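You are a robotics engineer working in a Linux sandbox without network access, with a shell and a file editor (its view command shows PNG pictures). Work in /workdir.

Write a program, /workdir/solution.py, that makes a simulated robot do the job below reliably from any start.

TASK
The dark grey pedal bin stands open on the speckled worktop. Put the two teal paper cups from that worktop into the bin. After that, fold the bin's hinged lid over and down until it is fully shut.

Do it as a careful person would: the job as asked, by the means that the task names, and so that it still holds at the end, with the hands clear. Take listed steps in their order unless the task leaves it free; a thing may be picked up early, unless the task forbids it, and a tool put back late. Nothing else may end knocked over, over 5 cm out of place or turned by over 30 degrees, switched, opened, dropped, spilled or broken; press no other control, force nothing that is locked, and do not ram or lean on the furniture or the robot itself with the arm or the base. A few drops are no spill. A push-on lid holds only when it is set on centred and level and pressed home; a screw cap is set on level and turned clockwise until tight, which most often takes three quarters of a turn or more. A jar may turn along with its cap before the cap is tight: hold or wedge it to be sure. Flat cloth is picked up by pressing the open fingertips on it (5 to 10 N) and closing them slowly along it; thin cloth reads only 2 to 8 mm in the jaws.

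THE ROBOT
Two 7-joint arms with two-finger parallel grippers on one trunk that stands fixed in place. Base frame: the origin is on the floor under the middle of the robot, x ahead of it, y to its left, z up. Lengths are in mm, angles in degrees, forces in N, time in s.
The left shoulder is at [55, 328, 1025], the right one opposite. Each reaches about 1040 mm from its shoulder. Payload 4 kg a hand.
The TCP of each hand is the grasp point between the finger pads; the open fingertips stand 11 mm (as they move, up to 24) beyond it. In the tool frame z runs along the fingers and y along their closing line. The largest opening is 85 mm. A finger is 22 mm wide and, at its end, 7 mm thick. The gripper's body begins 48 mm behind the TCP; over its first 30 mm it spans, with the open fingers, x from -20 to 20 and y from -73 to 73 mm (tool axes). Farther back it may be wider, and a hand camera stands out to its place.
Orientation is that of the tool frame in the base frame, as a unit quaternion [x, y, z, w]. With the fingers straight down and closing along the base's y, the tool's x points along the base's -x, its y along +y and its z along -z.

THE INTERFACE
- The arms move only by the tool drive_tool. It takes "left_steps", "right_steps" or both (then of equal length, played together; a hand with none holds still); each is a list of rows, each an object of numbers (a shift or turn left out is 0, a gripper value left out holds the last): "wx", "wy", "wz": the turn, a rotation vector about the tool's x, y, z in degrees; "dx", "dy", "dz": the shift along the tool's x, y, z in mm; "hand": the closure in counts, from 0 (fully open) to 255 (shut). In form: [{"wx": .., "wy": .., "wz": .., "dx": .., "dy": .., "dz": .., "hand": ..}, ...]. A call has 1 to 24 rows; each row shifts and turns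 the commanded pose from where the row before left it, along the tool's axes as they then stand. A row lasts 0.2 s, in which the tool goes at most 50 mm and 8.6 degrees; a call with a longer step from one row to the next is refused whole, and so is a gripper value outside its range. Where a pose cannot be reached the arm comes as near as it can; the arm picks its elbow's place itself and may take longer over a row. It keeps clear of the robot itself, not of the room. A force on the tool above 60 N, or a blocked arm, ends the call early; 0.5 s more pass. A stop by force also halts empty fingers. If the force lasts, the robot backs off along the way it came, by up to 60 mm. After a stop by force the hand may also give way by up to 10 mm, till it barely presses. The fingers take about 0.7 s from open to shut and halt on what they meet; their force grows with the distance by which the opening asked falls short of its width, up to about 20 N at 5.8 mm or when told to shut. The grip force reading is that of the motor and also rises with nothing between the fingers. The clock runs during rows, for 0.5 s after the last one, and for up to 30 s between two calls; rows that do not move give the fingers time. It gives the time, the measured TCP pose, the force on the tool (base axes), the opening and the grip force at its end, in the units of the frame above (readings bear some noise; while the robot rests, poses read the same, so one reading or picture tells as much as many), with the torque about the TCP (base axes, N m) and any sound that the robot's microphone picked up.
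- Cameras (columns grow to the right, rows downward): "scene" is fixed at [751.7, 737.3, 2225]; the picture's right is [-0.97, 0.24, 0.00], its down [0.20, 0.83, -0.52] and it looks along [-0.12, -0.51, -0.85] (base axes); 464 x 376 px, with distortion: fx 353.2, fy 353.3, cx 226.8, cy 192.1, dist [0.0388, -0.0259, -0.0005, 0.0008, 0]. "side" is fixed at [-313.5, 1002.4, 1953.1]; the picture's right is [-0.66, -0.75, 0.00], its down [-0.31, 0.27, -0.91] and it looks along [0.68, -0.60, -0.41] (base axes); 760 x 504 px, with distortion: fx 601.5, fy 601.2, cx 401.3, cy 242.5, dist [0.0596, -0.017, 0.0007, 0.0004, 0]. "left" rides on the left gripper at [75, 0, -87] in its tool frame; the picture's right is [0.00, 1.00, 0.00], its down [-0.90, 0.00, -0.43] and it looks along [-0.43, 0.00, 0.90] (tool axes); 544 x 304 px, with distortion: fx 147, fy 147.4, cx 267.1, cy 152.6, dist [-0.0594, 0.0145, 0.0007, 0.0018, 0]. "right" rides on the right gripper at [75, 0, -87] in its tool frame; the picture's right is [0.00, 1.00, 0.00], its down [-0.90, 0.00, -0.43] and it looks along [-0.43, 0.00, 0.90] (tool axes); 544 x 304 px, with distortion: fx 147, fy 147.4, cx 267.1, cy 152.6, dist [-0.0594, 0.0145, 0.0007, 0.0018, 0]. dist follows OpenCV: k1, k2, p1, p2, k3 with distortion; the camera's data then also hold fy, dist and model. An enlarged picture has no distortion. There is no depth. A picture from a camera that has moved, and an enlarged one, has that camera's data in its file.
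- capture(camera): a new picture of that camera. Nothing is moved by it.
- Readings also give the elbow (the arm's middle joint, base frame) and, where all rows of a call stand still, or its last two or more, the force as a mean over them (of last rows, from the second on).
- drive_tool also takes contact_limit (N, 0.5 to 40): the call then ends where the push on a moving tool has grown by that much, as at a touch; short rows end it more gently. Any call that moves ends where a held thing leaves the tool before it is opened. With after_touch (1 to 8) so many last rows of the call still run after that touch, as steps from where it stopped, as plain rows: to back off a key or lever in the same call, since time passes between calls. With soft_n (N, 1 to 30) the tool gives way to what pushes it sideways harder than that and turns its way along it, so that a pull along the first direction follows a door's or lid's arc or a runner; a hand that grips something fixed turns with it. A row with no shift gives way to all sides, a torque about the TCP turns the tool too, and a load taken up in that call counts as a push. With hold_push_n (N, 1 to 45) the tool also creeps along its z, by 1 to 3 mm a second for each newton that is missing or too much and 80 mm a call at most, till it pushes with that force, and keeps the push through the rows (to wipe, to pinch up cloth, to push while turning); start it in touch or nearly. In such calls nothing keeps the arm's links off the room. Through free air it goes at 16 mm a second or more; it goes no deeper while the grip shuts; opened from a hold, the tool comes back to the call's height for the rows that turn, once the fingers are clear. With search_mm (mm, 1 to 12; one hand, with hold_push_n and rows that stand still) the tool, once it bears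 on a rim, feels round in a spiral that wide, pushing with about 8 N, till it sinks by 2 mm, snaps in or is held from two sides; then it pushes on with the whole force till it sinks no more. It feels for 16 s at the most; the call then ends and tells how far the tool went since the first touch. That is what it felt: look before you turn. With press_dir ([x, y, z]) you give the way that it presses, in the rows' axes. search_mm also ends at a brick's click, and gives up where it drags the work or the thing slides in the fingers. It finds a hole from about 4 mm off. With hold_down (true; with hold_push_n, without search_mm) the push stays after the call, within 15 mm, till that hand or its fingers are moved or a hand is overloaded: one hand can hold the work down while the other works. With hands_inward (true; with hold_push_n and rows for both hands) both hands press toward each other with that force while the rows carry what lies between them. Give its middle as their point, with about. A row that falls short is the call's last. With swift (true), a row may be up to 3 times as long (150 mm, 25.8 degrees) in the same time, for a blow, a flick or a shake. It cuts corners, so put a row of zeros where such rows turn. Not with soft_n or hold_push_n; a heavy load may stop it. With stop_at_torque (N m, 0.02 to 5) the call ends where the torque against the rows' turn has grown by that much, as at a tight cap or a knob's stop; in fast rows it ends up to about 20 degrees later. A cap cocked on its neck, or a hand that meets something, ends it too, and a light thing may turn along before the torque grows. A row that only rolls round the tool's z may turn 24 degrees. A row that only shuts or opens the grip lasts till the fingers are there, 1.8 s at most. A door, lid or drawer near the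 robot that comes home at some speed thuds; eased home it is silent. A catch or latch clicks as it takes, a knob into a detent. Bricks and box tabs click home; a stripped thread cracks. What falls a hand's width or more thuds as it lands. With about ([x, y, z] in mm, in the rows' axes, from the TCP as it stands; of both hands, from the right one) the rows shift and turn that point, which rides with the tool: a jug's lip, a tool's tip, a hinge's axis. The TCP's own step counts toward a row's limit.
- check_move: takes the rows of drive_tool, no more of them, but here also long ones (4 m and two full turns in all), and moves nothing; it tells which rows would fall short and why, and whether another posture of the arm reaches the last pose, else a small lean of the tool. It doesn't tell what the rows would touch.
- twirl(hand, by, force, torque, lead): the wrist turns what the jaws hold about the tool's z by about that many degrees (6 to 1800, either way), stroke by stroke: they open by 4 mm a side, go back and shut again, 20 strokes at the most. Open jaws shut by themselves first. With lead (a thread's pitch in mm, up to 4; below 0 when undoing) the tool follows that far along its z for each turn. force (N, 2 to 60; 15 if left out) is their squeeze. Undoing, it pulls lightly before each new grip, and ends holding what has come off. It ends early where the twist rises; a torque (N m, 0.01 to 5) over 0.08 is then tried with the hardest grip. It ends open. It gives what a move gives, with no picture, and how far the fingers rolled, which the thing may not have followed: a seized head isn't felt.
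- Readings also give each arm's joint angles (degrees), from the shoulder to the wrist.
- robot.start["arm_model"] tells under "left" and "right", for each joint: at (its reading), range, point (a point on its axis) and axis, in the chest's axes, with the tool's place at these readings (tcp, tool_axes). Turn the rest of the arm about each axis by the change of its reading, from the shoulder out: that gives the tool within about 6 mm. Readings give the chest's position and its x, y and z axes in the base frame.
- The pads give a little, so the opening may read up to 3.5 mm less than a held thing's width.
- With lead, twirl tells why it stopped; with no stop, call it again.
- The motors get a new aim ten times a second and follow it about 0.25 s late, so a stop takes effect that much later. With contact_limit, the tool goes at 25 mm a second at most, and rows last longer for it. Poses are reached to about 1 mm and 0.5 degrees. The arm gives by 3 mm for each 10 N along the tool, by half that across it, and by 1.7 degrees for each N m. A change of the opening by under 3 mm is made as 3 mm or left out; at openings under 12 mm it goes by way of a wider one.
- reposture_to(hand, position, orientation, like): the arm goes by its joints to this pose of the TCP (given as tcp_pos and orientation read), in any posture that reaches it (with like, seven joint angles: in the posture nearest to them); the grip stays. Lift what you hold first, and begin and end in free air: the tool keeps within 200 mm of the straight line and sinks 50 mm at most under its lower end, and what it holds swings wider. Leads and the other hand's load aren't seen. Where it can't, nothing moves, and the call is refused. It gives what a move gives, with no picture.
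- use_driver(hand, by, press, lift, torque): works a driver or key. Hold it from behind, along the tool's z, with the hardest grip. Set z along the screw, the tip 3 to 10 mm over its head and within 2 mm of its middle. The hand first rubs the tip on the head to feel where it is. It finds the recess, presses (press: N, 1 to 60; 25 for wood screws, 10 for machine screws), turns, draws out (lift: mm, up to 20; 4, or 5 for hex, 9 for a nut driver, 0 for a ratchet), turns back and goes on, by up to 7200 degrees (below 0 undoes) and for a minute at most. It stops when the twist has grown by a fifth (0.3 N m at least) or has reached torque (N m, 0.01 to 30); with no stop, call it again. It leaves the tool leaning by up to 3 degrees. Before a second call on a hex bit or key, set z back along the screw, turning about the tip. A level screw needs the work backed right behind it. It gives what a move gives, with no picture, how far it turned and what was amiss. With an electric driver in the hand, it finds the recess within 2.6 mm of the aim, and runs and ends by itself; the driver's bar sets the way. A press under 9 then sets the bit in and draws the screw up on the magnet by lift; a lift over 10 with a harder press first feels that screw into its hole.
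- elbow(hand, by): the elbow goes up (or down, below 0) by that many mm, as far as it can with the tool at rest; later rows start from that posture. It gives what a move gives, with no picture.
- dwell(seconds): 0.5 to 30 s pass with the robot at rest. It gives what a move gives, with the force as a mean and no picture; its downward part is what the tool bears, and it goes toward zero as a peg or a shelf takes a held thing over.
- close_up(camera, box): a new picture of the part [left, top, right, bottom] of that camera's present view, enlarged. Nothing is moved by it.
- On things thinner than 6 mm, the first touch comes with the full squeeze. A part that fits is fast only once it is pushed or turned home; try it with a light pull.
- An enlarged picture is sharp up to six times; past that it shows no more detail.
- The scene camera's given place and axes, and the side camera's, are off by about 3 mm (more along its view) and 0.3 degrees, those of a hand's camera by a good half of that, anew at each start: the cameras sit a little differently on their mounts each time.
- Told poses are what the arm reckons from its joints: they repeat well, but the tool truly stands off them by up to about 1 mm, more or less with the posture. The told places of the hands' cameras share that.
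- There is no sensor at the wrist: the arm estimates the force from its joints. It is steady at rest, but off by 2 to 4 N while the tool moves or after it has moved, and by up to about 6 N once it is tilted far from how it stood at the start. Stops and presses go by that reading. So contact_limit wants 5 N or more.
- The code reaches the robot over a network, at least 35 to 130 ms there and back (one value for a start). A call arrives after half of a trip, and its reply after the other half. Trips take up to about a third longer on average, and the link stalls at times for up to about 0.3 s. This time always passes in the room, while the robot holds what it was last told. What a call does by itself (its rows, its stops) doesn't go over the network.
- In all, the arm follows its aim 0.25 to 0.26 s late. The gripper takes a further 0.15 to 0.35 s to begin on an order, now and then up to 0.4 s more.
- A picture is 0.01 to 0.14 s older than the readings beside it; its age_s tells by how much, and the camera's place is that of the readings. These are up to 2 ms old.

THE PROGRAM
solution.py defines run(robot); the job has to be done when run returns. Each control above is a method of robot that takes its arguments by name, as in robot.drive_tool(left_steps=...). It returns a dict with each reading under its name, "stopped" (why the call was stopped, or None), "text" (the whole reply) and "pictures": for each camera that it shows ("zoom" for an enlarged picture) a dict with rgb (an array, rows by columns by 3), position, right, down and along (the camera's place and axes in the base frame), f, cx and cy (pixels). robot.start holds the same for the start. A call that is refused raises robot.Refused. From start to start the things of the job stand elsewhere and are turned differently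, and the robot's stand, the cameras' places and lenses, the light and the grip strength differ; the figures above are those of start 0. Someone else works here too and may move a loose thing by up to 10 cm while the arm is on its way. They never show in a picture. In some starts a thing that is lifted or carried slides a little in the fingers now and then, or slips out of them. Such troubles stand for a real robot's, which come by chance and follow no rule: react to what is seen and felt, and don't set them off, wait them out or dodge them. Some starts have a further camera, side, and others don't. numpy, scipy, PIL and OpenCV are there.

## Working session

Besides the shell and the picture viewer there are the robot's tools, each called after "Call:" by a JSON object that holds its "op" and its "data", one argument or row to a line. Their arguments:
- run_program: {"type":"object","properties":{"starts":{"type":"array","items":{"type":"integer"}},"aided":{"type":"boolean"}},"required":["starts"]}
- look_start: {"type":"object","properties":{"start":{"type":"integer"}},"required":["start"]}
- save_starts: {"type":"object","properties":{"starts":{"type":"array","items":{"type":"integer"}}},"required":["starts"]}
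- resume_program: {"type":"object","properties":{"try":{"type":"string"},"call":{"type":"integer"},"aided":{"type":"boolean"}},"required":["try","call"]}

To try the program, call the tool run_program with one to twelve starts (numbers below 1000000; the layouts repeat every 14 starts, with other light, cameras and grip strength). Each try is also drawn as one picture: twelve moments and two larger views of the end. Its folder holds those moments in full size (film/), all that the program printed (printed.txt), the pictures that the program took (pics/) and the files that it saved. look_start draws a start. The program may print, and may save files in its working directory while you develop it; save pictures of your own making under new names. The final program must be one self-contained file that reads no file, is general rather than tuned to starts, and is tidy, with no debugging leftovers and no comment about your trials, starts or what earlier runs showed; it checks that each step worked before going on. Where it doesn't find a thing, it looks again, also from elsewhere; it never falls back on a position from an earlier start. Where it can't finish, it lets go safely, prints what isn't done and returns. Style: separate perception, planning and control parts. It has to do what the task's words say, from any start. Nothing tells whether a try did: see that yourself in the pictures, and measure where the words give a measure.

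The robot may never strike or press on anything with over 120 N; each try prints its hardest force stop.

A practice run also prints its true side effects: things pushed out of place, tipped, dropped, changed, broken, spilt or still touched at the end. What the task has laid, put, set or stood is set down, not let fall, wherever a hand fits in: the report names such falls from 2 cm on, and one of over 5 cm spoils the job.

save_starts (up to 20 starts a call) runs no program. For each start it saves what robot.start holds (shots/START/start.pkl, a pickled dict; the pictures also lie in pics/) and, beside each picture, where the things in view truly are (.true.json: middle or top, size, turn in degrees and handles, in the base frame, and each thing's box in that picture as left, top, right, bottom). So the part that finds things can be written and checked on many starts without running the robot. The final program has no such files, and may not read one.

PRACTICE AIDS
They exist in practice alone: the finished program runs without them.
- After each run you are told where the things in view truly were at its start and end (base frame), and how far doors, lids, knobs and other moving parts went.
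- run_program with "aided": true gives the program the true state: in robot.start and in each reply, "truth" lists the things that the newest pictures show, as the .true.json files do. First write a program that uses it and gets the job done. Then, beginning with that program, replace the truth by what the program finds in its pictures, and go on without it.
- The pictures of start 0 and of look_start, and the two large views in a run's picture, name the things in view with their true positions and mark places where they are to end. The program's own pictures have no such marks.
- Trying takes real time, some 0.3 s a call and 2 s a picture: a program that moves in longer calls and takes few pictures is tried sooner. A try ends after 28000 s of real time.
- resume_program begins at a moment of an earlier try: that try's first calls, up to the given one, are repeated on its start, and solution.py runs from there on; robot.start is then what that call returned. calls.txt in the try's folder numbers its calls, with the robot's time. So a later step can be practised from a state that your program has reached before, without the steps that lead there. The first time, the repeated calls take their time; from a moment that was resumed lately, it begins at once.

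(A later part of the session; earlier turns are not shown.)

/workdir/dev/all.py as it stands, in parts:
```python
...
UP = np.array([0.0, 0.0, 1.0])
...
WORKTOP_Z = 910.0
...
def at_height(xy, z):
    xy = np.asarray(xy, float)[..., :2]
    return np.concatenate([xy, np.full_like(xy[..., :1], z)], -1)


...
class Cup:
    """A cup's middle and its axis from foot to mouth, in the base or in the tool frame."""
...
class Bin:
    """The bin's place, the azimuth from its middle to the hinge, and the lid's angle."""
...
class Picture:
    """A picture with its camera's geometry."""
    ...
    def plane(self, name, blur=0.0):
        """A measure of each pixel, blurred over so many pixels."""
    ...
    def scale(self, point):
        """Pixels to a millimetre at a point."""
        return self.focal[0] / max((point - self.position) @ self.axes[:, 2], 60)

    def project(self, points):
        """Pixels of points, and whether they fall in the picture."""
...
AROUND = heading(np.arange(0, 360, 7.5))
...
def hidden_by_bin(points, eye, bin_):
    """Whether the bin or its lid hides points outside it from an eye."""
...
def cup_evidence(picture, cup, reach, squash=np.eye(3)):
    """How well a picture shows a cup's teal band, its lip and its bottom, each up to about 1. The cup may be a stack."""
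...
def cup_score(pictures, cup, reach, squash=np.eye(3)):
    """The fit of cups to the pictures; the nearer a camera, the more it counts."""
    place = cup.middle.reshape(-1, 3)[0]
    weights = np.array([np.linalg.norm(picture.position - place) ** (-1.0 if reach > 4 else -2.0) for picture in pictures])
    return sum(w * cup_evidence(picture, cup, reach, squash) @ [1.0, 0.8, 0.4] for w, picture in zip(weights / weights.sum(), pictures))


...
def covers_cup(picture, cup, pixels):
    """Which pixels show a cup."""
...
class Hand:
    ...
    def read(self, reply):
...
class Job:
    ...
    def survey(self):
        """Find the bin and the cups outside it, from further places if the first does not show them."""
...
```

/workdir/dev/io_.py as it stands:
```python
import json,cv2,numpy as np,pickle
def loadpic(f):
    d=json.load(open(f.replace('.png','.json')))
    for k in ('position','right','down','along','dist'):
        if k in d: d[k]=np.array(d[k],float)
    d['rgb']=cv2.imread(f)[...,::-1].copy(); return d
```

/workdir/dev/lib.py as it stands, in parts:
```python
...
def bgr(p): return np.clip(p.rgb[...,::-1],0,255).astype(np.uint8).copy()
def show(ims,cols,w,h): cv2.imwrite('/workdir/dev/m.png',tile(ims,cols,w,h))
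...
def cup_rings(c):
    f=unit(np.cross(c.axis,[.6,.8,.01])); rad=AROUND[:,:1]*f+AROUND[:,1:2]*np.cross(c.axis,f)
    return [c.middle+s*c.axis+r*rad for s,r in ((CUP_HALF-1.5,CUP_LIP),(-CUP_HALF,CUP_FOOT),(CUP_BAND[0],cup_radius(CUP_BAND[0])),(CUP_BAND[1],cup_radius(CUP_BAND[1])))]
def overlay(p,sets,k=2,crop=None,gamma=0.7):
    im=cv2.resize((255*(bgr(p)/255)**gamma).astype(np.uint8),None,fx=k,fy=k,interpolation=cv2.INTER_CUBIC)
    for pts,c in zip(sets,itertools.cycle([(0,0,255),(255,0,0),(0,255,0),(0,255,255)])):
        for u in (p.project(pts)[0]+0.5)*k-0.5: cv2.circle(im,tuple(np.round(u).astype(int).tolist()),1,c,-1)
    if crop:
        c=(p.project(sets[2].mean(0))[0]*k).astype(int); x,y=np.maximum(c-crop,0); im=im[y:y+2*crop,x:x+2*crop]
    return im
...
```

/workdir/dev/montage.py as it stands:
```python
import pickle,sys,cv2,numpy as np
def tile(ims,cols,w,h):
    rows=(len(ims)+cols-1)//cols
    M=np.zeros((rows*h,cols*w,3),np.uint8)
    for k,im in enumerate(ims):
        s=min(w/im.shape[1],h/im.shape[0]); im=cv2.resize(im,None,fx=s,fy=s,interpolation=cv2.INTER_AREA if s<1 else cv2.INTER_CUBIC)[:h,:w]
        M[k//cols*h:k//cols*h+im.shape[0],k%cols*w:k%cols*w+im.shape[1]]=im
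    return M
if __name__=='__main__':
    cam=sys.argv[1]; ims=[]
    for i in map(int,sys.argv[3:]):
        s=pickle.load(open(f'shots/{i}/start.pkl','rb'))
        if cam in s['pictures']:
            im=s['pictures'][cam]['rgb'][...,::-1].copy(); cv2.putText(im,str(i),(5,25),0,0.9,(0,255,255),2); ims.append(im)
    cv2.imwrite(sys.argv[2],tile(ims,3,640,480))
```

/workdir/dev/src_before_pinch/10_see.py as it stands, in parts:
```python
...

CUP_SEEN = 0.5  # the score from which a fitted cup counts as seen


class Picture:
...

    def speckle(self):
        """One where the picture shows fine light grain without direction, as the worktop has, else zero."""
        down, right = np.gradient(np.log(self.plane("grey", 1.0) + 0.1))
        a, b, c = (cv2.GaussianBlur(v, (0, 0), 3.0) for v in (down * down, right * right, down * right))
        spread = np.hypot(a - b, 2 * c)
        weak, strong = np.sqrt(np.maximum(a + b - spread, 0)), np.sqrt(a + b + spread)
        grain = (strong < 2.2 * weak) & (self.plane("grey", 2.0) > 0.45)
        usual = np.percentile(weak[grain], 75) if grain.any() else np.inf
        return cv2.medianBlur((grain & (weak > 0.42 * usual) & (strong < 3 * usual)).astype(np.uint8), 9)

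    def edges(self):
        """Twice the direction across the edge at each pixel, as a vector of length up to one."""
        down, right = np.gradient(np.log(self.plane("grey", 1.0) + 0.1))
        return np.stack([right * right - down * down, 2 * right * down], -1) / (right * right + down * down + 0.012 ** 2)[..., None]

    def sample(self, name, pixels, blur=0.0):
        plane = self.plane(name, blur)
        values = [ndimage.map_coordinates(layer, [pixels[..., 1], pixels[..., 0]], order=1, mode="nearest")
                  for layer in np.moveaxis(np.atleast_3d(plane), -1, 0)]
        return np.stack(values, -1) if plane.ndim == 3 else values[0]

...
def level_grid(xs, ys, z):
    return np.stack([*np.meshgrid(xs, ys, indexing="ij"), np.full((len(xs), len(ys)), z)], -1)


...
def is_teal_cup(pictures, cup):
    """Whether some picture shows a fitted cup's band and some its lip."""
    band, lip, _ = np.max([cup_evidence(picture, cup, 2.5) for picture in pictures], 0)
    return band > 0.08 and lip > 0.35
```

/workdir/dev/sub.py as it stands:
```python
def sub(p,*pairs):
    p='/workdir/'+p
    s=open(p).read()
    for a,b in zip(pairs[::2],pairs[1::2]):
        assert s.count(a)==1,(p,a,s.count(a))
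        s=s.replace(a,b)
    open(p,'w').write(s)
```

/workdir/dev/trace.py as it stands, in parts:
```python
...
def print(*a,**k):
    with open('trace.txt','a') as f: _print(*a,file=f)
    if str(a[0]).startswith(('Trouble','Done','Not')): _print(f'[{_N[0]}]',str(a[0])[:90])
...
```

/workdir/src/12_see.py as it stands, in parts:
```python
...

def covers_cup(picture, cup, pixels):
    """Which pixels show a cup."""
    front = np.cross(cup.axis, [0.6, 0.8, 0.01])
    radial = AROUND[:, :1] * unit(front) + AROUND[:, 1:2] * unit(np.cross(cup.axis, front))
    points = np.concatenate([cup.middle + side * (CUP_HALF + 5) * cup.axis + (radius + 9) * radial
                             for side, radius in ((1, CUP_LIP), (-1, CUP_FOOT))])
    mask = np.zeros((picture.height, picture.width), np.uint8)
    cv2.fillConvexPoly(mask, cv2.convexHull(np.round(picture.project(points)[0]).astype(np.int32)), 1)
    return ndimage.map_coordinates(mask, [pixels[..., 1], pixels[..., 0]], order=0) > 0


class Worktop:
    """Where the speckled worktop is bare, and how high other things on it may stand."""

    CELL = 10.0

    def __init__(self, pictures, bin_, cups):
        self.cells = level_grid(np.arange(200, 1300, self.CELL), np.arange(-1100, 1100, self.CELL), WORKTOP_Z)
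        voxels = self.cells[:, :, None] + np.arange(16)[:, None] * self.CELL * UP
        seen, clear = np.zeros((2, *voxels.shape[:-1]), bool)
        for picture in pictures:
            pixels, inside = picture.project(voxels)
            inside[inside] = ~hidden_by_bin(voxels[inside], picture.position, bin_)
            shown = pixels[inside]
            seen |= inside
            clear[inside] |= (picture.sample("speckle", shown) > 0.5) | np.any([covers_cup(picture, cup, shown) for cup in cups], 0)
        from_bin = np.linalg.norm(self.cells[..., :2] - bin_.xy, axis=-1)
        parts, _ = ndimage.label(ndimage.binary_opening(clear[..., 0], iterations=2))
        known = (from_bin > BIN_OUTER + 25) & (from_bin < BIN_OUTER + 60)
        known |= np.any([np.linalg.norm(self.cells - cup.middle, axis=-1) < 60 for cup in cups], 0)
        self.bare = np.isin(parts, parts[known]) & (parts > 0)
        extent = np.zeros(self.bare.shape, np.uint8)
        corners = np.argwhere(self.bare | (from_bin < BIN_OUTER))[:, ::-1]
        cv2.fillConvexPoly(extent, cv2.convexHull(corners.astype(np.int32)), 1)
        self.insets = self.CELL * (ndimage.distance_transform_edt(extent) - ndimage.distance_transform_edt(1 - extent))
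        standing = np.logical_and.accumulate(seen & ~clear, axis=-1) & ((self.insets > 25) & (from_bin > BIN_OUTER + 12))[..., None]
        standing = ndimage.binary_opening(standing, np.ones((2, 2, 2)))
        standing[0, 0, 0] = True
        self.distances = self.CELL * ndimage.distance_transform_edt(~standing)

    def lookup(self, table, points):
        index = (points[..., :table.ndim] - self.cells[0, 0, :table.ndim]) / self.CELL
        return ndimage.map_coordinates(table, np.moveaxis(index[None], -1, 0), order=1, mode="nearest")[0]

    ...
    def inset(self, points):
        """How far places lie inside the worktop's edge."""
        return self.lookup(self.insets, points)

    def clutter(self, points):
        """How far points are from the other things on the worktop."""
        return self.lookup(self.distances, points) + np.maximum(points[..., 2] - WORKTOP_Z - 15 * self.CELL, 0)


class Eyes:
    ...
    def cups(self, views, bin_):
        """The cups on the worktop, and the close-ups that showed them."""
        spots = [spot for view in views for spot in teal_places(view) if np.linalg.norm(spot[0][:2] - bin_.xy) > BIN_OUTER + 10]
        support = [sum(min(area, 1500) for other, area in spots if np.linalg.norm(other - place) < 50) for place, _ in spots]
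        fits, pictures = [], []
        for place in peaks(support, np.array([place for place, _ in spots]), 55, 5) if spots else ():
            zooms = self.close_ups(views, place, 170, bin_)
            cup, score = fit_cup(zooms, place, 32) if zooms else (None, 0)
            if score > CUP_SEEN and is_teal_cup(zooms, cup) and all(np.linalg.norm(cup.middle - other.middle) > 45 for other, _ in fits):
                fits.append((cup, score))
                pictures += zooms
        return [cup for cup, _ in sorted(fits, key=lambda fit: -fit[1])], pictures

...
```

Call:
{"op": "run_program", "data": {
  "starts": [35,36,37,38,39,40,41],
  "aided": true
}}

```text
start 35: the program ran to its end; ended at 31 s after 29 calls; force stops 0; side effects: none; picture: runs/035_start35/film.png
truly, at the start (base frame, mm): spare paper cup middle [665.0, 331.0, 949.0], turned -64.0 degrees; pedal bin middle [643.0, -186.0, 1082.0], turned 5.0 degrees; spare paper cup middle [936.0, 306.0, 949.0], turned 71.0 degrees; pedal bin lid middle [631.0, -39.0, 1384.0], turned to 94.0 degrees (shut 0.0, open 94.0); pedal middle [655.0, -335.0, 949.0], turned to -0.0 degrees (shut 0.0, open 6.0)
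truly, at the end (base frame, mm): spare paper cup middle [665.0, 331.0, 949.0], turned -64.0 degrees; pedal bin middle [643.0, -186.0, 1082.0], turned 5.0 degrees; spare paper cup middle [936.0, 306.0, 949.0], turned 71.0 degrees; pedal bin lid middle [631.0, -39.0, 1384.0], turned to 94.0 degrees (shut 0.0, open 94.0)
truly, parts that move: pedal bin lid turns from 0 (shut) to 94 (open) degrees: 94 at the start, 94 to 94 on the way, 94 at the end; pedal turns from 0 (shut) to 6 (open) degrees: -0 at the start, -0 to -0 on the way, -0 at the end
['scene', 'right', 'left', 'side'] [ 646. -184.] [array([667., 331., 949.]), array([938., 305., 949.])]

start 36: the program ran to its end; ended at 33 s after 31 calls; force stops 0; side effects: none; picture: runs/035_start36/film.png
truly, at the start (base frame, mm): spare paper cup middle [838.0, 302.0, 949.0], turned -82.0 degrees; pedal bin middle [671.0, -275.0, 1082.0], turned -168.0 degrees; spare paper cup middle [665.0, 345.0, 949.0], turned 158.0 degrees; pedal bin lid middle [702.0, -420.0, 1384.0], turned to 94.0 degrees (shut 0.0, open 94.0); pedal middle [640.0, -128.0, 949.0], turned to -0.0 degrees (shut 0.0, open 6.0)
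truly, at the end (base frame, mm): spare paper cup middle [838.0, 302.0, 949.0], turned -82.0 degrees; pedal bin middle [671.0, -275.0, 1082.0], turned -168.0 degrees; spare paper cup middle [665.0, 345.0, 949.0], turned 158.0 degrees; pedal bin lid middle [702.0, -420.0, 1384.0], turned to 94.0 degrees (shut 0.0, open 94.0)
truly, parts that move: pedal bin lid turns from 0 (shut) to 94 (open) degrees: 94 at the start, 94 to 94 on the way, 94 at the end; pedal turns from 0 (shut) to 6 (open) degrees: -0 at the start, -0 to -0 on the way, -0 at the end
['scene', 'right', 'left', 'side'] [ 672. -276.] [array([666., 345., 949.]), array([840., 302., 949.])]

start 37: the program ran to its end; ended at 29 s after 26 calls; force stops 0; side effects: none; picture: runs/035_start37/film.png
truly, at the start (base frame, mm): spare paper cup middle [649.0, 667.0, 949.0], turned -117.0 degrees; pedal bin middle [680.0, 130.0, 1082.0], turned -11.0 degrees; spare paper cup middle [653.0, 433.0, 949.0], turned 78.0 degrees; pedal bin lid middle [707.0, 275.0, 1384.0], turned to 94.0 degrees (shut 0.0, open 94.0)
truly, at the end (base frame, mm): spare paper cup middle [649.0, 667.0, 949.0], turned -117.0 degrees; pedal bin middle [680.0, 130.0, 1082.0], turned -11.0 degrees; spare paper cup middle [653.0, 433.0, 949.0], turned 78.0 degrees; pedal bin lid middle [707.0, 275.0, 1384.0], turned to 94.0 degrees (shut 0.0, open 94.0)
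truly, parts that move: pedal bin lid turns from 0 (shut) to 94 (open) degrees: 94 at the start, 94 to 94 on the way, 94 at the end; pedal turns from 0 (shut) to 6 (open) degrees: -0 at the start, -0 to -0 on the way, -0 at the end
['scene', 'right', 'left', 'side'] [681. 130.] [array([650., 665., 949.]), array([654., 431., 949.])]

start 38: the program ran to its end; ended at 33 s after 33 calls; force stops 0; side effects: none; picture: runs/035_start38/film.png
truly, at the start (base frame, mm): spare paper cup middle [786.0, 239.0, 949.0], turned 68.0 degrees; pedal bin middle [683.0, -197.0, 1082.0], turned -147.0 degrees; spare paper cup middle [778.0, 73.0, 949.0], turned 48.0 degrees; pedal bin lid middle [764.0, -321.0, 1384.0], turned to 94.0 degrees (shut 0.0, open 94.0); pedal middle [601.0, -71.0, 949.0], turned to -0.0 degrees (shut 0.0, open 6.0)
truly, at the end (base frame, mm): spare paper cup middle [786.0, 239.0, 949.0], turned 68.0 degrees; pedal bin middle [683.0, -197.0, 1082.0], turned -147.0 degrees; spare paper cup middle [778.0, 73.0, 949.0], turned 48.0 degrees; pedal bin lid middle [764.0, -321.0, 1384.0], turned to 94.0 degrees (shut 0.0, open 94.0)
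truly, parts that move: pedal bin lid turns from 0 (shut) to 94 (open) degrees: 94 at the start, 94 to 94 on the way, 94 at the end; pedal turns from 0 (shut) to 6 (open) degrees: -0 at the start, -0 to -0 on the way, -0 at the end
['scene', 'right', 'left', 'side'] [ 685. -197.] [array([782.,  73., 949.]), array([788., 239., 949.])]

start 39: the program ran to its end; ended at 34 s after 31 calls; force stops 0; side effects: none; picture: runs/035_start39/film.png
truly, at the start (base frame, mm): spare paper cup middle [845.0, 292.0, 949.0], turned -80.0 degrees; pedal bin middle [673.0, -117.0, 1082.0], turned 0.0 degrees; spare paper cup middle [817.0, 127.0, 949.0], turned -1.0 degrees; pedal bin lid middle [672.0, 31.0, 1384.0], turned to 94.0 degrees (shut 0.0, open 94.0); pedal middle [674.0, -267.0, 949.0], turned to -0.0 degrees (shut 0.0, open 6.0)
truly, at the end (base frame, mm): spare paper cup middle [845.0, 292.0, 949.0], turned -80.0 degrees; pedal bin middle [673.0, -117.0, 1082.0], turned 0.0 degrees; spare paper cup middle [817.0, 127.0, 949.0], turned -1.0 degrees; pedal bin lid middle [672.0, 31.0, 1384.0], turned to 94.0 degrees (shut 0.0, open 94.0)
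truly, parts that move: pedal bin lid turns from 0 (shut) to 94 (open) degrees: 94 at the start, 94 to 94 on the way, 94 at the end; pedal turns from 0 (shut) to 6 (open) degrees: -0 at the start, -0 to -0 on the way, -0 at the end
['scene', 'right', 'left', 'side'] [ 677. -115.] [array([822., 131., 949.]), array([850., 296., 949.])]

start 40: the program ran to its end; ended at 32 s after 30 calls; force stops 0; side effects: none; picture: runs/035_start40/film.png
truly, at the start (base frame, mm): spare paper cup middle [452.0, 155.0, 949.0], turned 89.0 degrees; pedal bin middle [604.0, -316.0, 1082.0], turned -91.0 degrees; spare paper cup middle [563.0, 59.0, 949.0], turned -117.0 degrees; pedal bin lid middle [752.0, -320.0, 1384.0], turned to 94.0 degrees (shut 0.0, open 94.0); pedal middle [454.0, -312.0, 949.0], turned to -0.0 degrees (shut 0.0, open 6.0)
truly, at the end (base frame, mm): spare paper cup middle [452.0, 155.0, 949.0], turned 89.0 degrees; pedal bin middle [604.0, -316.0, 1082.0], turned -91.0 degrees; spare paper cup middle [563.0, 59.0, 949.0], turned -117.0 degrees; pedal bin lid middle [752.0, -320.0, 1384.0], turned to 94.0 degrees (shut 0.0, open 94.0)
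truly, parts that move: pedal bin lid turns from 0 (shut) to 94 (open) degrees: 94 at the start, 94 to 94 on the way, 94 at the end; pedal turns from 0 (shut) to 6 (open) degrees: -0 at the start, -0 to -0 on the way, -0 at the end; top right studio unit drawer slides from 0 (shut) to 475 (open) mm: 0 at the start, 0 to 0 on the way, 0 at the end
['scene', 'right', 'left', 'side'] [ 604. -315.] [array([562.,  61., 949.]), array([451., 157., 949.])]

start 41: the program ran to its end; ended at 33 s after 29 calls; force stops 0; side effects: none; picture: runs/035_start41/film.png
truly, at the start (base frame, mm): spare paper cup middle [535.0, -212.0, 949.0], turned 61.0 degrees; pedal bin middle [610.0, -542.0, 1082.0], turned 144.0 degrees; spare paper cup middle [828.0, -46.0, 949.0], turned 143.0 degrees; pedal bin lid middle [524.0, -662.0, 1384.0], turned to 94.0 degrees (shut 0.0, open 94.0); pedal middle [697.0, -420.0, 949.0], turned to -0.0 degrees (shut 0.0, open 6.0)
truly, at the end (base frame, mm): spare paper cup middle [535.0, -212.0, 949.0], turned 61.0 degrees; pedal bin middle [610.0, -542.0, 1082.0], turned 144.0 degrees; spare paper cup middle [828.0, -46.0, 949.0], turned 143.0 degrees; pedal bin lid middle [524.0, -662.0, 1384.0], turned to 94.0 degrees (shut 0.0, open 94.0)
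truly, parts that move: pedal bin lid turns from 0 (shut) to 94 (open) degrees: 94 at the start, 94 to 94 on the way, 94 at the end; pedal turns from 0 (shut) to 6 (open) degrees: -0 at the start, -0 to -0 on the way, -0 at the end
['scene', 'right', 'left', 'side'] [ 610. -538.] [array([828., -46., 949.]), array([ 534., -211.,  949.])]
```

```bash
cd /workdir/dev; cat >> lib.py <<'E'
def surveyed(i):
    d=pickle.load(open(glob.glob(f'/workdir/runs/03[45]_start{i}/survey.pkl')[0],'rb'))
    P=lambda kind:[Picture(p,c) for k,c,p in d['rec'] if k==kind]
    return P('view'),P('zoom'),P('wide'),Bin(*d['bin']),[Cup(*c) for c in d['cups']]
E
python3 - <<'E'
from lib import *
v,z,w,b,c=surveyed(32)
ims=[overlay(p,cup_rings(c[2]),1) for p in v]
zs=[p for p in z if p.project(c[2].middle)[1]]
ims+=[overlay(p,cup_rings(c[2]),1) for p in zs]
for p in zs: print(p.camera,cup_evidence(p,c[2],2.5).round(2).tolist())
print(cup_score(zs,c[2],2.5))
for k in range(28,42):
    v,z,w,b,c=surveyed(k)
    for cup in c:
        zs=[p for p in z if np.linalg.norm(p.project(cup.middle)[0]-[p.width/2,p.height/2])<50]
        print(k,cup.middle,[p.camera for p in zs],round(float(cup_score(zs,cup,2.5)),2),[cup_evidence(p,cup,2.5).round(2).tolist() for p in zs])
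show(ims,3,544,304)
E
```

```text
side [0.43, 0.35, 0.04]
0.7339226468675425
28 [831.2 493.7 949. ] ['left', 'side', 'scene'] 1.19 [[0.48, 0.77, 0.36], [0.55, 0.69, 0.29], [0.18, 0.67, 0.63]]
28 [592.9 365.  949. ] ['left', 'right', 'side'] 0.88 [[0.2, 0.75, 0.56], [-0.13, 0.17, 0.23], [0.63, 0.84, 0.29]]
29 [848.4 179.8 949. ] ['left', 'side', 'scene'] 1.26 [[0.58, 0.86, 0.37], [0.69, 0.87, 0.41], [-0.05, 0.33, 0.2]]
29 [927.2 266.6 949. ] ['left', 'side', 'scene'] 1.24 [[0.6, 0.79, 0.36], [0.72, 0.9, 0.43], [-0.06, 0.25, 0.1]]
30 [942.3 208.4 949. ] ['left', 'scene', 'side'] 1.12 [[0.49, 0.87, 0.33], [0.23, 0.42, 0.2], [0.34, 0.41, 0.23]]
30 [596.8 460.  949. ] ['left', 'right', 'scene'] 0.87 [[0.35, 0.61, 0.55], [0.06, 0.42, 0.15], [0.26, 0.4, 0.2]]
31 [874.7 372.5 949. ] ['left', 'scene', 'side'] 1.17 [[0.53, 0.87, 0.38], [0.1, 0.4, 0.22], [0.28, 0.21, 0.15]]
31 [688.  166.7 949. ] ['left', 'side', 'scene'] 1.12 [[0.45, 0.87, 0.53], [0.38, 0.45, 0.13], [-0.18, 0.08, 0.02]]
32 [871.1  62.5 949. ] ['left', 'scene'] 1.18 [[0.6, 0.86, 0.34], [-0.01, 0.34, 0.27]]
32 [926.5 -84.2 949. ] ['left', 'side', 'scene'] 1.05 [[0.64, 0.85, 0.34], [0.19, 0.43, 0.28], [0.03, 0.35, 0.22]]
32 [ 340.8 1141.   939.9] ['side'] 0.73 [[0.43, 0.35, 0.04]]
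33 [744.2 176.2 949. ] ['left', 'right', 'side'] 1.37 [[0.44, 0.88, 0.45], [0.63, 0.84, 0.29], [0.62, 0.79, 0.4]]
33 [846.8 -10.  949. ] ['left', 'side', 'scene'] 1.27 [[0.56, 0.93, 0.39], [0.52, 0.71, 0.41], [0.16, 0.6, 0.4]]
34 [ 711.6 -106.6  949. ] ['right', 'left', 'side'] 1.21 [[0.51, 0.8, 0.39], [0.42, 0.79, 0.32], [0.41, 0.44, 0.28]]
34 [ 761.8 -286.4  949. ] ['right', 'left', 'scene'] 1.15 [[0.5, 0.82, 0.45], [0.42, 0.72, 0.33], [-0.02, 0.26, 0.23]]
35 [666.8 330.8 949. ] ['left', 'right', 'side'] 1.21 [[0.41, 0.82, 0.5], [0.38, 0.63, 0.2], [0.63, 0.74, 0.31]]
35 [938.3 305.1 949. ] ['left', 'side', 'scene'] 1.13 [[0.49, 0.76, 0.38], [0.64, 0.8, 0.25], [-0.14, 0.22, 0.14]]
36 [666.  344.9 949. ] ['left', 'right', 'scene'] 1.2 [[0.38, 0.84, 0.5], [0.62, 0.8, 0.3], [0.25, 0.49, 0.35]]
36 [840.4 301.6 949. ] ['left', 'right', 'scene'] 1.17 [[0.54, 0.82, 0.35], [0.44, 0.72, 0.23], [0.28, 0.54, 0.42]]
37 [649.5 665.1 949. ] ['left', 'right', 'scene'] 1.23 [[0.52, 0.75, 0.39], [0.51, 0.69, 0.31], [0.4, 0.66, 0.29]]
37 [653.7 431.4 949. ] ['left', 'scene'] 1.18 [[0.4, 0.77, 0.51], [0.33, 0.56, 0.26]]
38 [781.6  73.2 949. ] ['left', 'scene', 'side'] 1.17 [[0.53, 0.91, 0.4], [-0.21, 0.25, 0.36], [0.67, 0.87, 0.4]]
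38 [788.  239.1 949. ] ['left', 'right', 'scene'] 1.06 [[0.46, 0.83, 0.38], [0.55, 0.79, 0.32], [-0.41, 0.22, 0.43]]
39 [822.4 130.8 949. ] ['left', 'scene', 'side'] 1.19 [[0.54, 0.88, 0.39], [0.5, 0.78, 0.32], [-0.05, 0.23, 0.21]]
39 [850.3 295.9 949. ] ['left', 'scene', 'side'] 1.16 [[0.55, 0.9, 0.36], [0.4, 0.62, 0.23], [-0.04, 0.31, 0.16]]
40 [562.3  60.5 949. ] ['left', 'right', 'scene'] 1.1 [[0.41, 0.86, 0.53], [0.43, 0.72, 0.31], [-0.06, 0.36, 0.14]]
40 [451.4 157.1 949. ] ['left', 'right', 'scene'] 0.9 [[0.22, 0.6, 0.54], [0.45, 0.72, 0.28], [-0.05, 0.3, 0.15]]
41 [827.5 -45.9 949. ] ['right', 'left', 'scene'] 1.29 [[0.57, 0.88, 0.35], [0.64, 0.85, 0.38], [0.04, 0.37, 0.3]]
41 [ 534.4 -211.   949. ] ['right', 'left', 'scene'] 1.21 [[0.26, 0.88, 0.54], [0.69, 0.9, 0.34], [-0.02, 0.41, 0.16]]
```

View /workdir/dev/m.png

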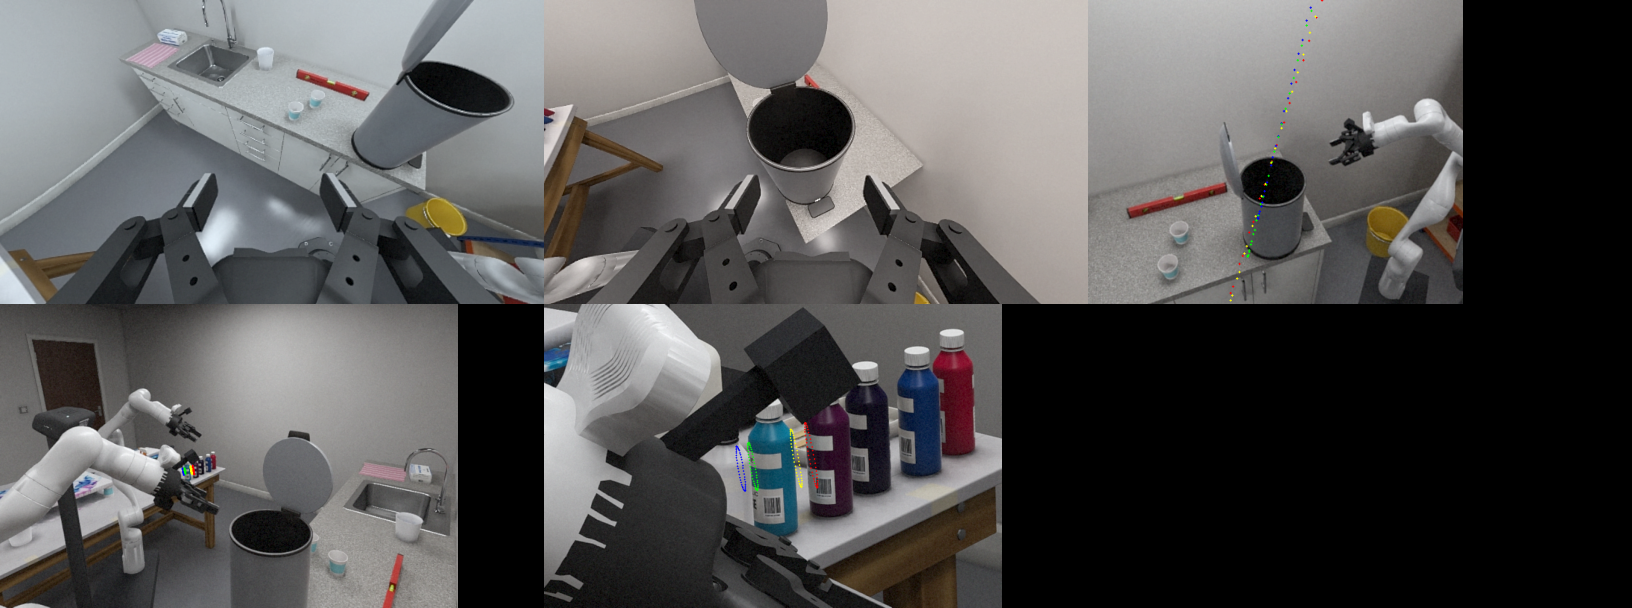

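```bash
cd /workdir/dev; python3 - <<'E'
from lib import *
def grain(p,s=1.0):
    down, right = np.gradient(np.log(p.plane("grey", s) + 0.1))
    a, b, c = (cv2.GaussianBlur(v, (0, 0), 3.0) for v in (down * down, right * right, down * right))
    spread = np.hypot(a - b, 2 * c)
    return np.sqrt(np.maximum(a + b - spread, 0)), np.sqrt(a + b + spread)
for k in range(28,42):
    v,z,w,b,c=surveyed(k); out=[]
    for p in z[:3]+w:
        ring=np.concatenate([at_height(q.middle,WORKTOP_Z)+r*AROUND for q in c[:2] for r in (55,70)])
        u,ok=p.project(ring); ok&=~hidden_by_bin(ring,p.position,b)
        for q in c: ok&=~covers_cup(p,q,u)
        if ok.sum()<15: out.append(f'{p.camera[:2]}:--'); continue
        s=''
        for bl in (1.0,2.0):
            wk,st=grain(p,bl); g=np.median(ndimage.map_coordinates(wk,u[ok].T[::-1],order=1)); light=p.plane('grey',2)>0.45
            s+=f' {1000*g:.0f}/{1000*np.percentile(wk[light],1):.1f}'
        out.append(f'{p.camera[:2]}{p.scale(c[0].middle):.1f}{s}')
    print(k,' | '.join(out))
E
```

```text
28 le0.7 32/3.5 10/1.1 | ri0.8 28/2.7 11/0.9 | si1.6 51/2.5 19/0.8 | le0.6 27/3.9 8/1.4 | ri0.5 22/2.6 9/0.9 | si1.2 51/2.1 17/0.7 | sc0.8 33/3.0 10/1.1
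29 le0.9 58/5.2 17/1.8 | si1.4 56/2.1 22/0.7 | sc1.2 51/3.9 19/1.5 | le0.6 49/5.3 13/1.8 | ri:-- | si1.0 55/2.2 18/0.8 | sc0.9 46/4.7 16/1.8
30 le0.6 53/4.9 15/1.3 | ri0.8 51/6.6 17/2.6 | sc1.2 69/4.4 21/1.4 | le0.5 36/1.6 12/0.6 | ri0.5 35/4.5 12/1.4 | sc0.7 56/3.8 15/1.2 | si1.1 62/5.2 19/1.6
31 le0.9 33/4.1 13/1.4 | sc1.2 56/4.4 19/1.6 | si1.6 56/1.8 18/0.5 | le0.6 25/5.0 10/1.7 | ri0.5 29/2.2 12/0.8 | si1.2 60/1.9 17/0.6 | sc0.7 44/6.2 14/1.9
32 le0.9 51/2.3 16/0.8 | si1.3 51/5.4 19/1.9 | sc1.2 52/5.7 19/2.5 | le0.5 36/3.0 12/1.0 | ri:-- | si1.1 51/8.3 18/2.4 | sc0.9 48/5.6 15/1.6
33 le0.9 47/3.4 15/2.0 | ri0.9 49/5.2 14/1.9 | si1.6 60/4.2 20/1.4 | ri0.6 37/5.9 11/2.3 | le0.6 39/2.5 12/0.9 | si1.2 57/3.5 17/1.0 | sc0.8 38/4.0 12/2.2
34 ri0.9 46/4.4 13/1.3 | le0.9 38/2.0 13/0.7 | si1.5 49/3.5 17/1.1 | ri0.5 37/5.3 12/1.6 | le0.6 32/1.8 10/0.6 | sc0.7 41/2.6 13/0.9 | si1.2 47/2.3 15/0.7
35 le1.0 44/5.1 14/1.5 | si1.5 39/1.8 16/0.6 | sc1.1 56/3.4 18/1.4 | le0.6 34/6.0 12/2.0 | ri0.6 26/1.7 10/0.6 | si1.2 55/3.1 17/1.1 | sc0.7 47/4.3 15/1.3
36 le1.0 47/4.1 16/1.3 | ri0.9 49/3.9 15/1.3 | sc1.3 53/5.9 19/2.3 | le0.7 36/4.9 12/1.6 | ri0.6 32/5.4 11/1.9 | sc0.9 56/8.0 16/2.5 | si1.2 48/2.2 17/0.7
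37 le0.9 38/4.5 13/1.6 | ri0.9 23/3.2 10/1.2 | sc1.1 35/1.3 12/0.6 | le0.6 34/4.2 11/1.5 | ri0.6 20/3.6 8/1.2 | si1.0 42/4.4 12/1.4 | sc0.8 34/1.2 10/0.5
38 le0.9 32/3.9 12/1.8 | ri0.9 37/2.5 11/1.0 | sc1.1 30/3.7 10/1.7 | ri0.6 28/3.4 10/1.1 | le0.6 24/3.6 9/1.2 | sc0.8 28/2.3 8/0.9 | si1.0 46/2.1 14/0.8
39 le0.9 47/3.7 15/1.7 | sc1.2 63/4.1 18/1.5 | si1.4 50/4.3 19/1.3 | le0.6 39/3.7 12/1.3 | ri0.6 27/5.4 11/1.7 | sc0.9 55/5.1 16/1.8 | si1.0 45/3.1 15/0.9
40 le0.9 34/3.0 11/1.4 | ri0.9 44/5.7 16/2.1 | sc1.1 46/5.5 17/1.8 | ri0.5 33/8.5 12/3.0 | le0.6 31/3.6 11/1.2 | si1.1 48/2.7 17/0.8 | sc0.8 41/6.6 14/2.2
41 ri0.9 47/1.5 15/0.5 | le0.9 55/2.5 15/0.8 | sc1.1 50/2.2 17/0.9 | ri0.5 34/2.7 11/1.1 | le0.6 41/3.6 11/1.4 | sc0.8 39/4.2 12/2.2 | si1.2 47/5.5 15/1.7
```

```bash
cd /workdir/dev; python3 - <<'E'
from sub import sub
s=open('../src/10_see.py').read()
a=s.index('    def speckle(self):'); b=s.index('    def edges(self):')
s=s[:a]+'''    def grain(self):
        """The strength of fine light grain without direction, as the worktop has; zero at edges and in the dark."""
        down, right = np.gradient(np.log(self.plane("grey", 1.0) + 0.1))
        a, b, c = (cv2.GaussianBlur(v, (0, 0), 3.0) for v in (down * down, right * right, down * right))
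        spread = np.hypot(a - b, 2 * c)
        weak, strong = np.sqrt(np.maximum(a + b - spread, 0)), np.sqrt(a + b + spread)
        return cv2.medianBlur(weak * (strong < 2.2 * weak) * (self.plane("grey", 2.0) > 0.4), 5)

'''+s[b:]
s=s.replace('''CUP_SEEN = 0.5  # the score from which a fitted cup counts as seen
''','''CUP_SEEN = 0.5  # the score from which a fitted cup counts as seen
SPECKLED = 0.014  # the grain from which a surface counts as speckled
''')
open('../src/10_see.py','w').write(s)
s=open('../src/12_see.py').read()
a=s.index('class Worktop:'); b=s.index('        extent = np.zeros')
s=s[:a]+'''def grain_round(picture, cups, bin_):
    """How grainy a picture shows the surface right round some cups."""
    ring = np.concatenate([at_height(cup.middle, WORKTOP_Z) + radius * AROUND for cup in cups for radius in (60, 75)])
    pixels, seen = picture.project(ring)
    seen &= ~hidden_by_bin(ring, picture.position, bin_) & ~np.any([covers_cup(picture, cup, pixels) for cup in cups], 0)
    return np.percentile(picture.sample("grain", pixels[seen]), 65) if seen.sum() > 15 else 0.0


class Worktop:
    """Where the speckled worktop is bare, and how high other things on it may stand."""

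    CELL = 10.0

    def __init__(self, pictures, bin_, cups):
        self.cells = level_grid(np.arange(200, 1300, self.CELL), np.arange(-1100, 1100, self.CELL), WORKTOP_Z)
        voxels = self.cells[:, :, None] + np.arange(16)[:, None] * self.CELL * UP
        seen, clear = np.zeros((2, *voxels.shape[:-1]), int)
        for picture in pictures:
            usual = grain_round(picture, cups, bin_)
            if usual > SPECKLED:
                speckled = cv2.medianBlur((picture.plane("grain") > max(0.4 * usual, 0.8 * SPECKLED)).astype(np.uint8), 9)
                pixels, inside = picture.project(voxels)
                inside[inside] = ~hidden_by_bin(voxels[inside], picture.position, bin_)
                shown = pixels[inside]
                seen += inside
                clear[inside] += np.any([at_pixels(speckled, shown), *(covers_cup(picture, cup, shown) for cup in cups)], 0)
        from_bin = np.linalg.norm(self.cells[..., :2] - bin_.xy, axis=-1)
        under_cups = np.any([np.linalg.norm(self.cells[..., :2] - cup.middle[:2], axis=-1) < 30 for cup in cups], 0)
        parts, _ = ndimage.label(ndimage.binary_opening(clear[..., 0] > 0.6 * seen[..., 0], iterations=2) | under_cups)
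        self.bare = np.isin(parts, parts[under_cups])
'''+s[b:]
s=s.replace("np.logical_and.accumulate(seen & ~clear, axis=-1)","np.logical_and.accumulate((seen > 0) & (clear == 0), axis=-1)")
s=s.replace('''def covers_cup(picture, cup, pixels):''','''def at_pixels(mask, pixels):
    return ndimage.map_coordinates(mask, [pixels[..., 1], pixels[..., 0]], order=0) > 0


def covers_cup(picture, cup, pixels):''')
s=s.replace('''    return ndimage.map_coordinates(mask, [pixels[..., 1], pixels[..., 0]], order=0) > 0


def grain_round''','''    return at_pixels(mask, pixels)


def grain_round''')
s=s.replace('''            if score > CUP_SEEN and is_teal_cup(zooms, cup) and all(np.linalg.norm(cup.middle - other.middle) > 45 for other, _ in fits):
''','''            if (score > CUP_SEEN and is_teal_cup(zooms, cup) and any(grain_round(zoom, [cup], bin_) > SPECKLED for zoom in zooms)
                    and all(np.linalg.norm(cup.middle - other.middle) > 45 for other, _ in fits)):
''')
open('../src/12_see.py','w').write(s)
E
cat > t_w3.py <<'E'
from lib import *
ims=[]
noside=len(sys.argv)>3
for k in range(int(sys.argv[1]),int(sys.argv[2])):
    v,z,w,b,c=surveyed(k)
    print(k,[round(1000*max(grain_round(p,[q],b) for p in z)) for q in c],end=' '); c=c[:2]
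    ps=[p for p in z+(w if noside else w[:3]) if not(noside and p.camera=='side')]
    t=time.time(); W=Worktop(ps,b,c); print(round(time.time()-t,1))
    G=level_grid(np.arange(1300,200,-2.5),np.arange(1100,-1100,-2.5),WORKTOP_Z)[:,80:760]
    p=[q for q in v if q.camera=='left'][0]; u,ins=p.project(G)
    im=cv2.remap(bgr(p),u[...,0].astype(np.float32),u[...,1].astype(np.float32),cv2.INTER_LINEAR); im=(255*(im/255)**.7).astype(np.uint8)*ins[...,None].astype(np.uint8)
    def con(m,col): cv2.drawContours(im,cv2.findContours(m.astype(np.uint8),cv2.RETR_LIST,cv2.CHAIN_APPROX_NONE)[0],-1,col,1)
    con(W.inset(G)>0,(255,0,0)); con(W.lookup(W.bare*1.,G)>.5,(0,200,0))
    con(W.clutter(G+20*UP)<4,(0,0,255)); con(W.clutter(G+70*UP)<4,(255,0,255)); con(W.clutter(G+130*UP)<4,(0,255,255))
    cv2.putText(im,str(k),(5,20),0,.7,(0,255,255),2); ims.append(im)
show(ims,3,600,390)
E
python3 t_w3.py 28 37
```

```text
28 [53, 54] 0.8
29 [61, 62] 0.8
30 [73, 75] 0.8
31 [62, 63] 0.8
32 [56, 60, 0] 0.6
33 [71, 62] 0.8
34 [48, 53] 0.8
35 [65, 62] 0.8
36 [69, 58] 0.8
```

View /workdir/dev/m.png

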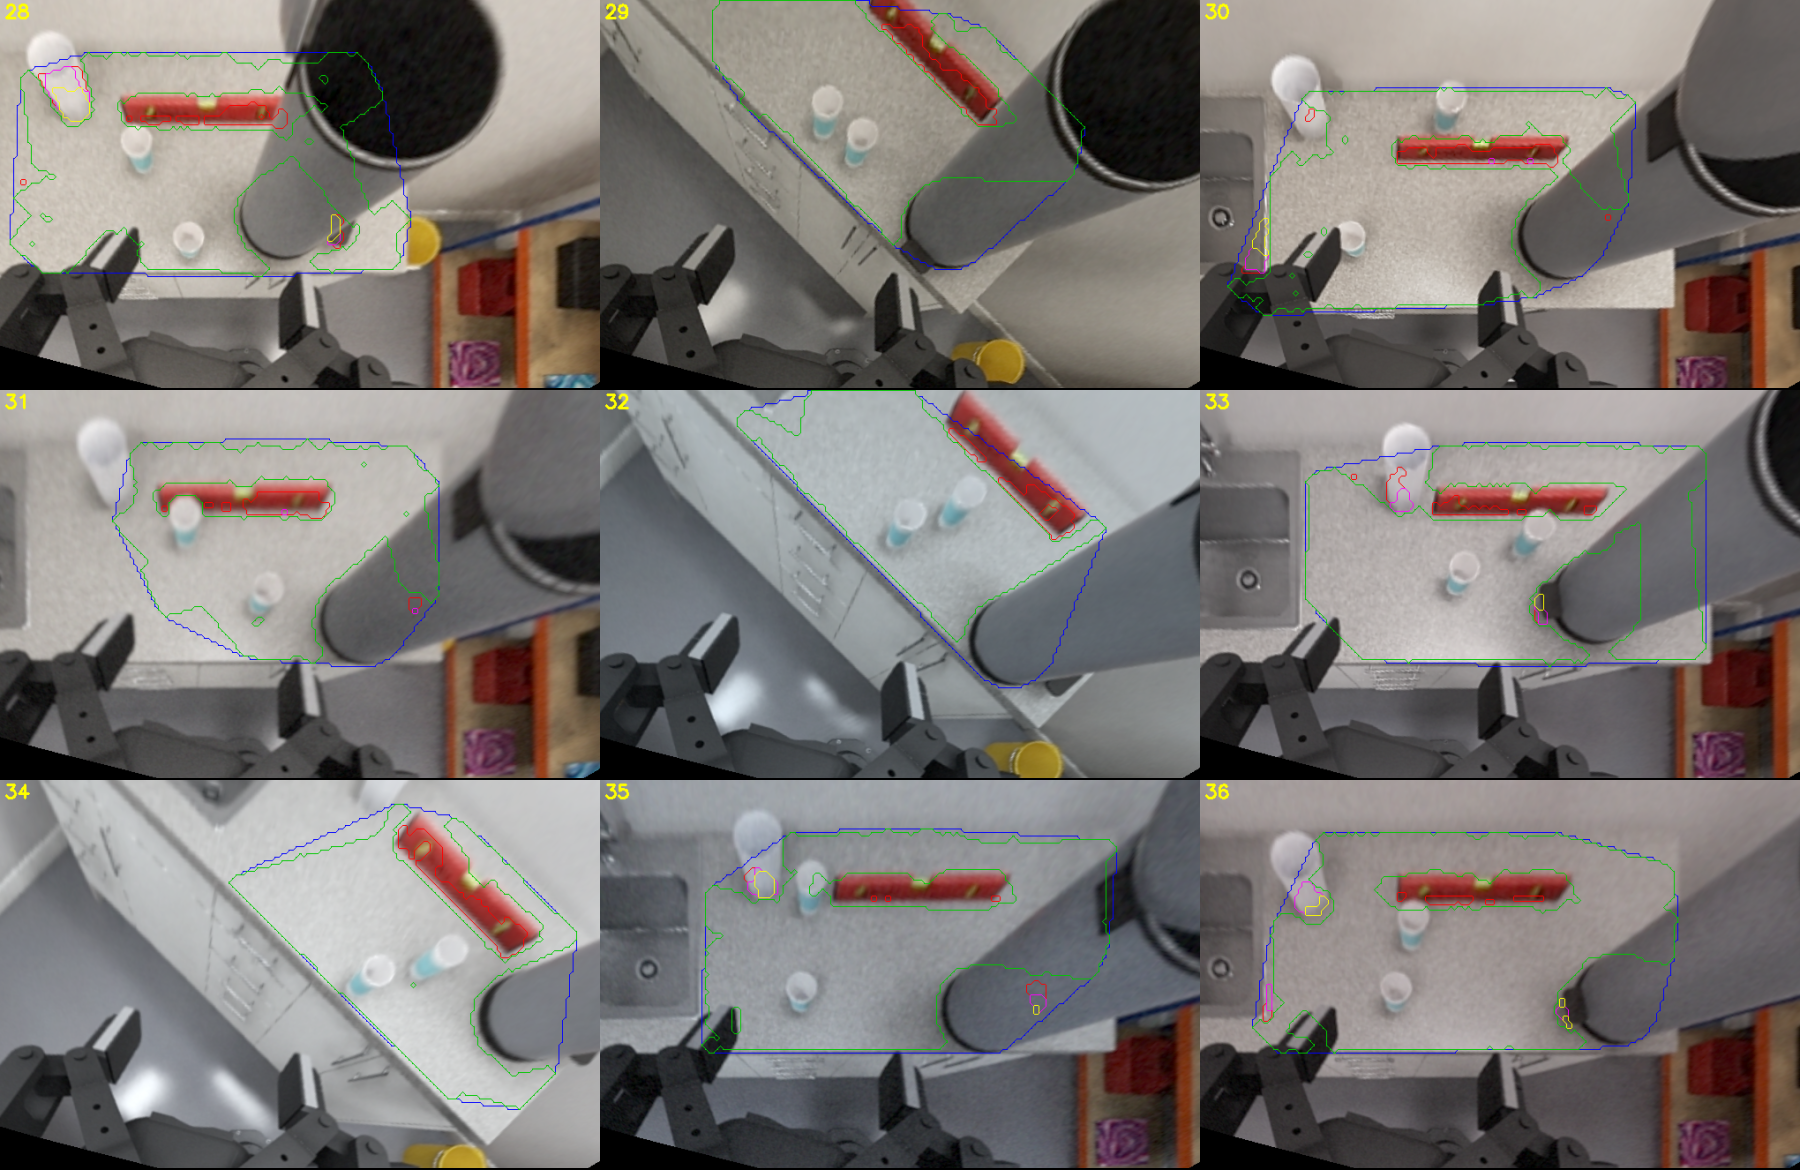

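```bash
cd /workdir/dev; python3 t_w3.py 33 42 noside
```

```text
33 [71, 62] 0.7
34 [48, 53] 0.7
35 [65, 62] 0.6
36 [69, 58] 0.8
37 [42, 42] 0.6
38 [51, 54] 0.6
39 [66, 65] 0.5
40 [53, 52] 0.7
41 [58, 48] 0.7
```

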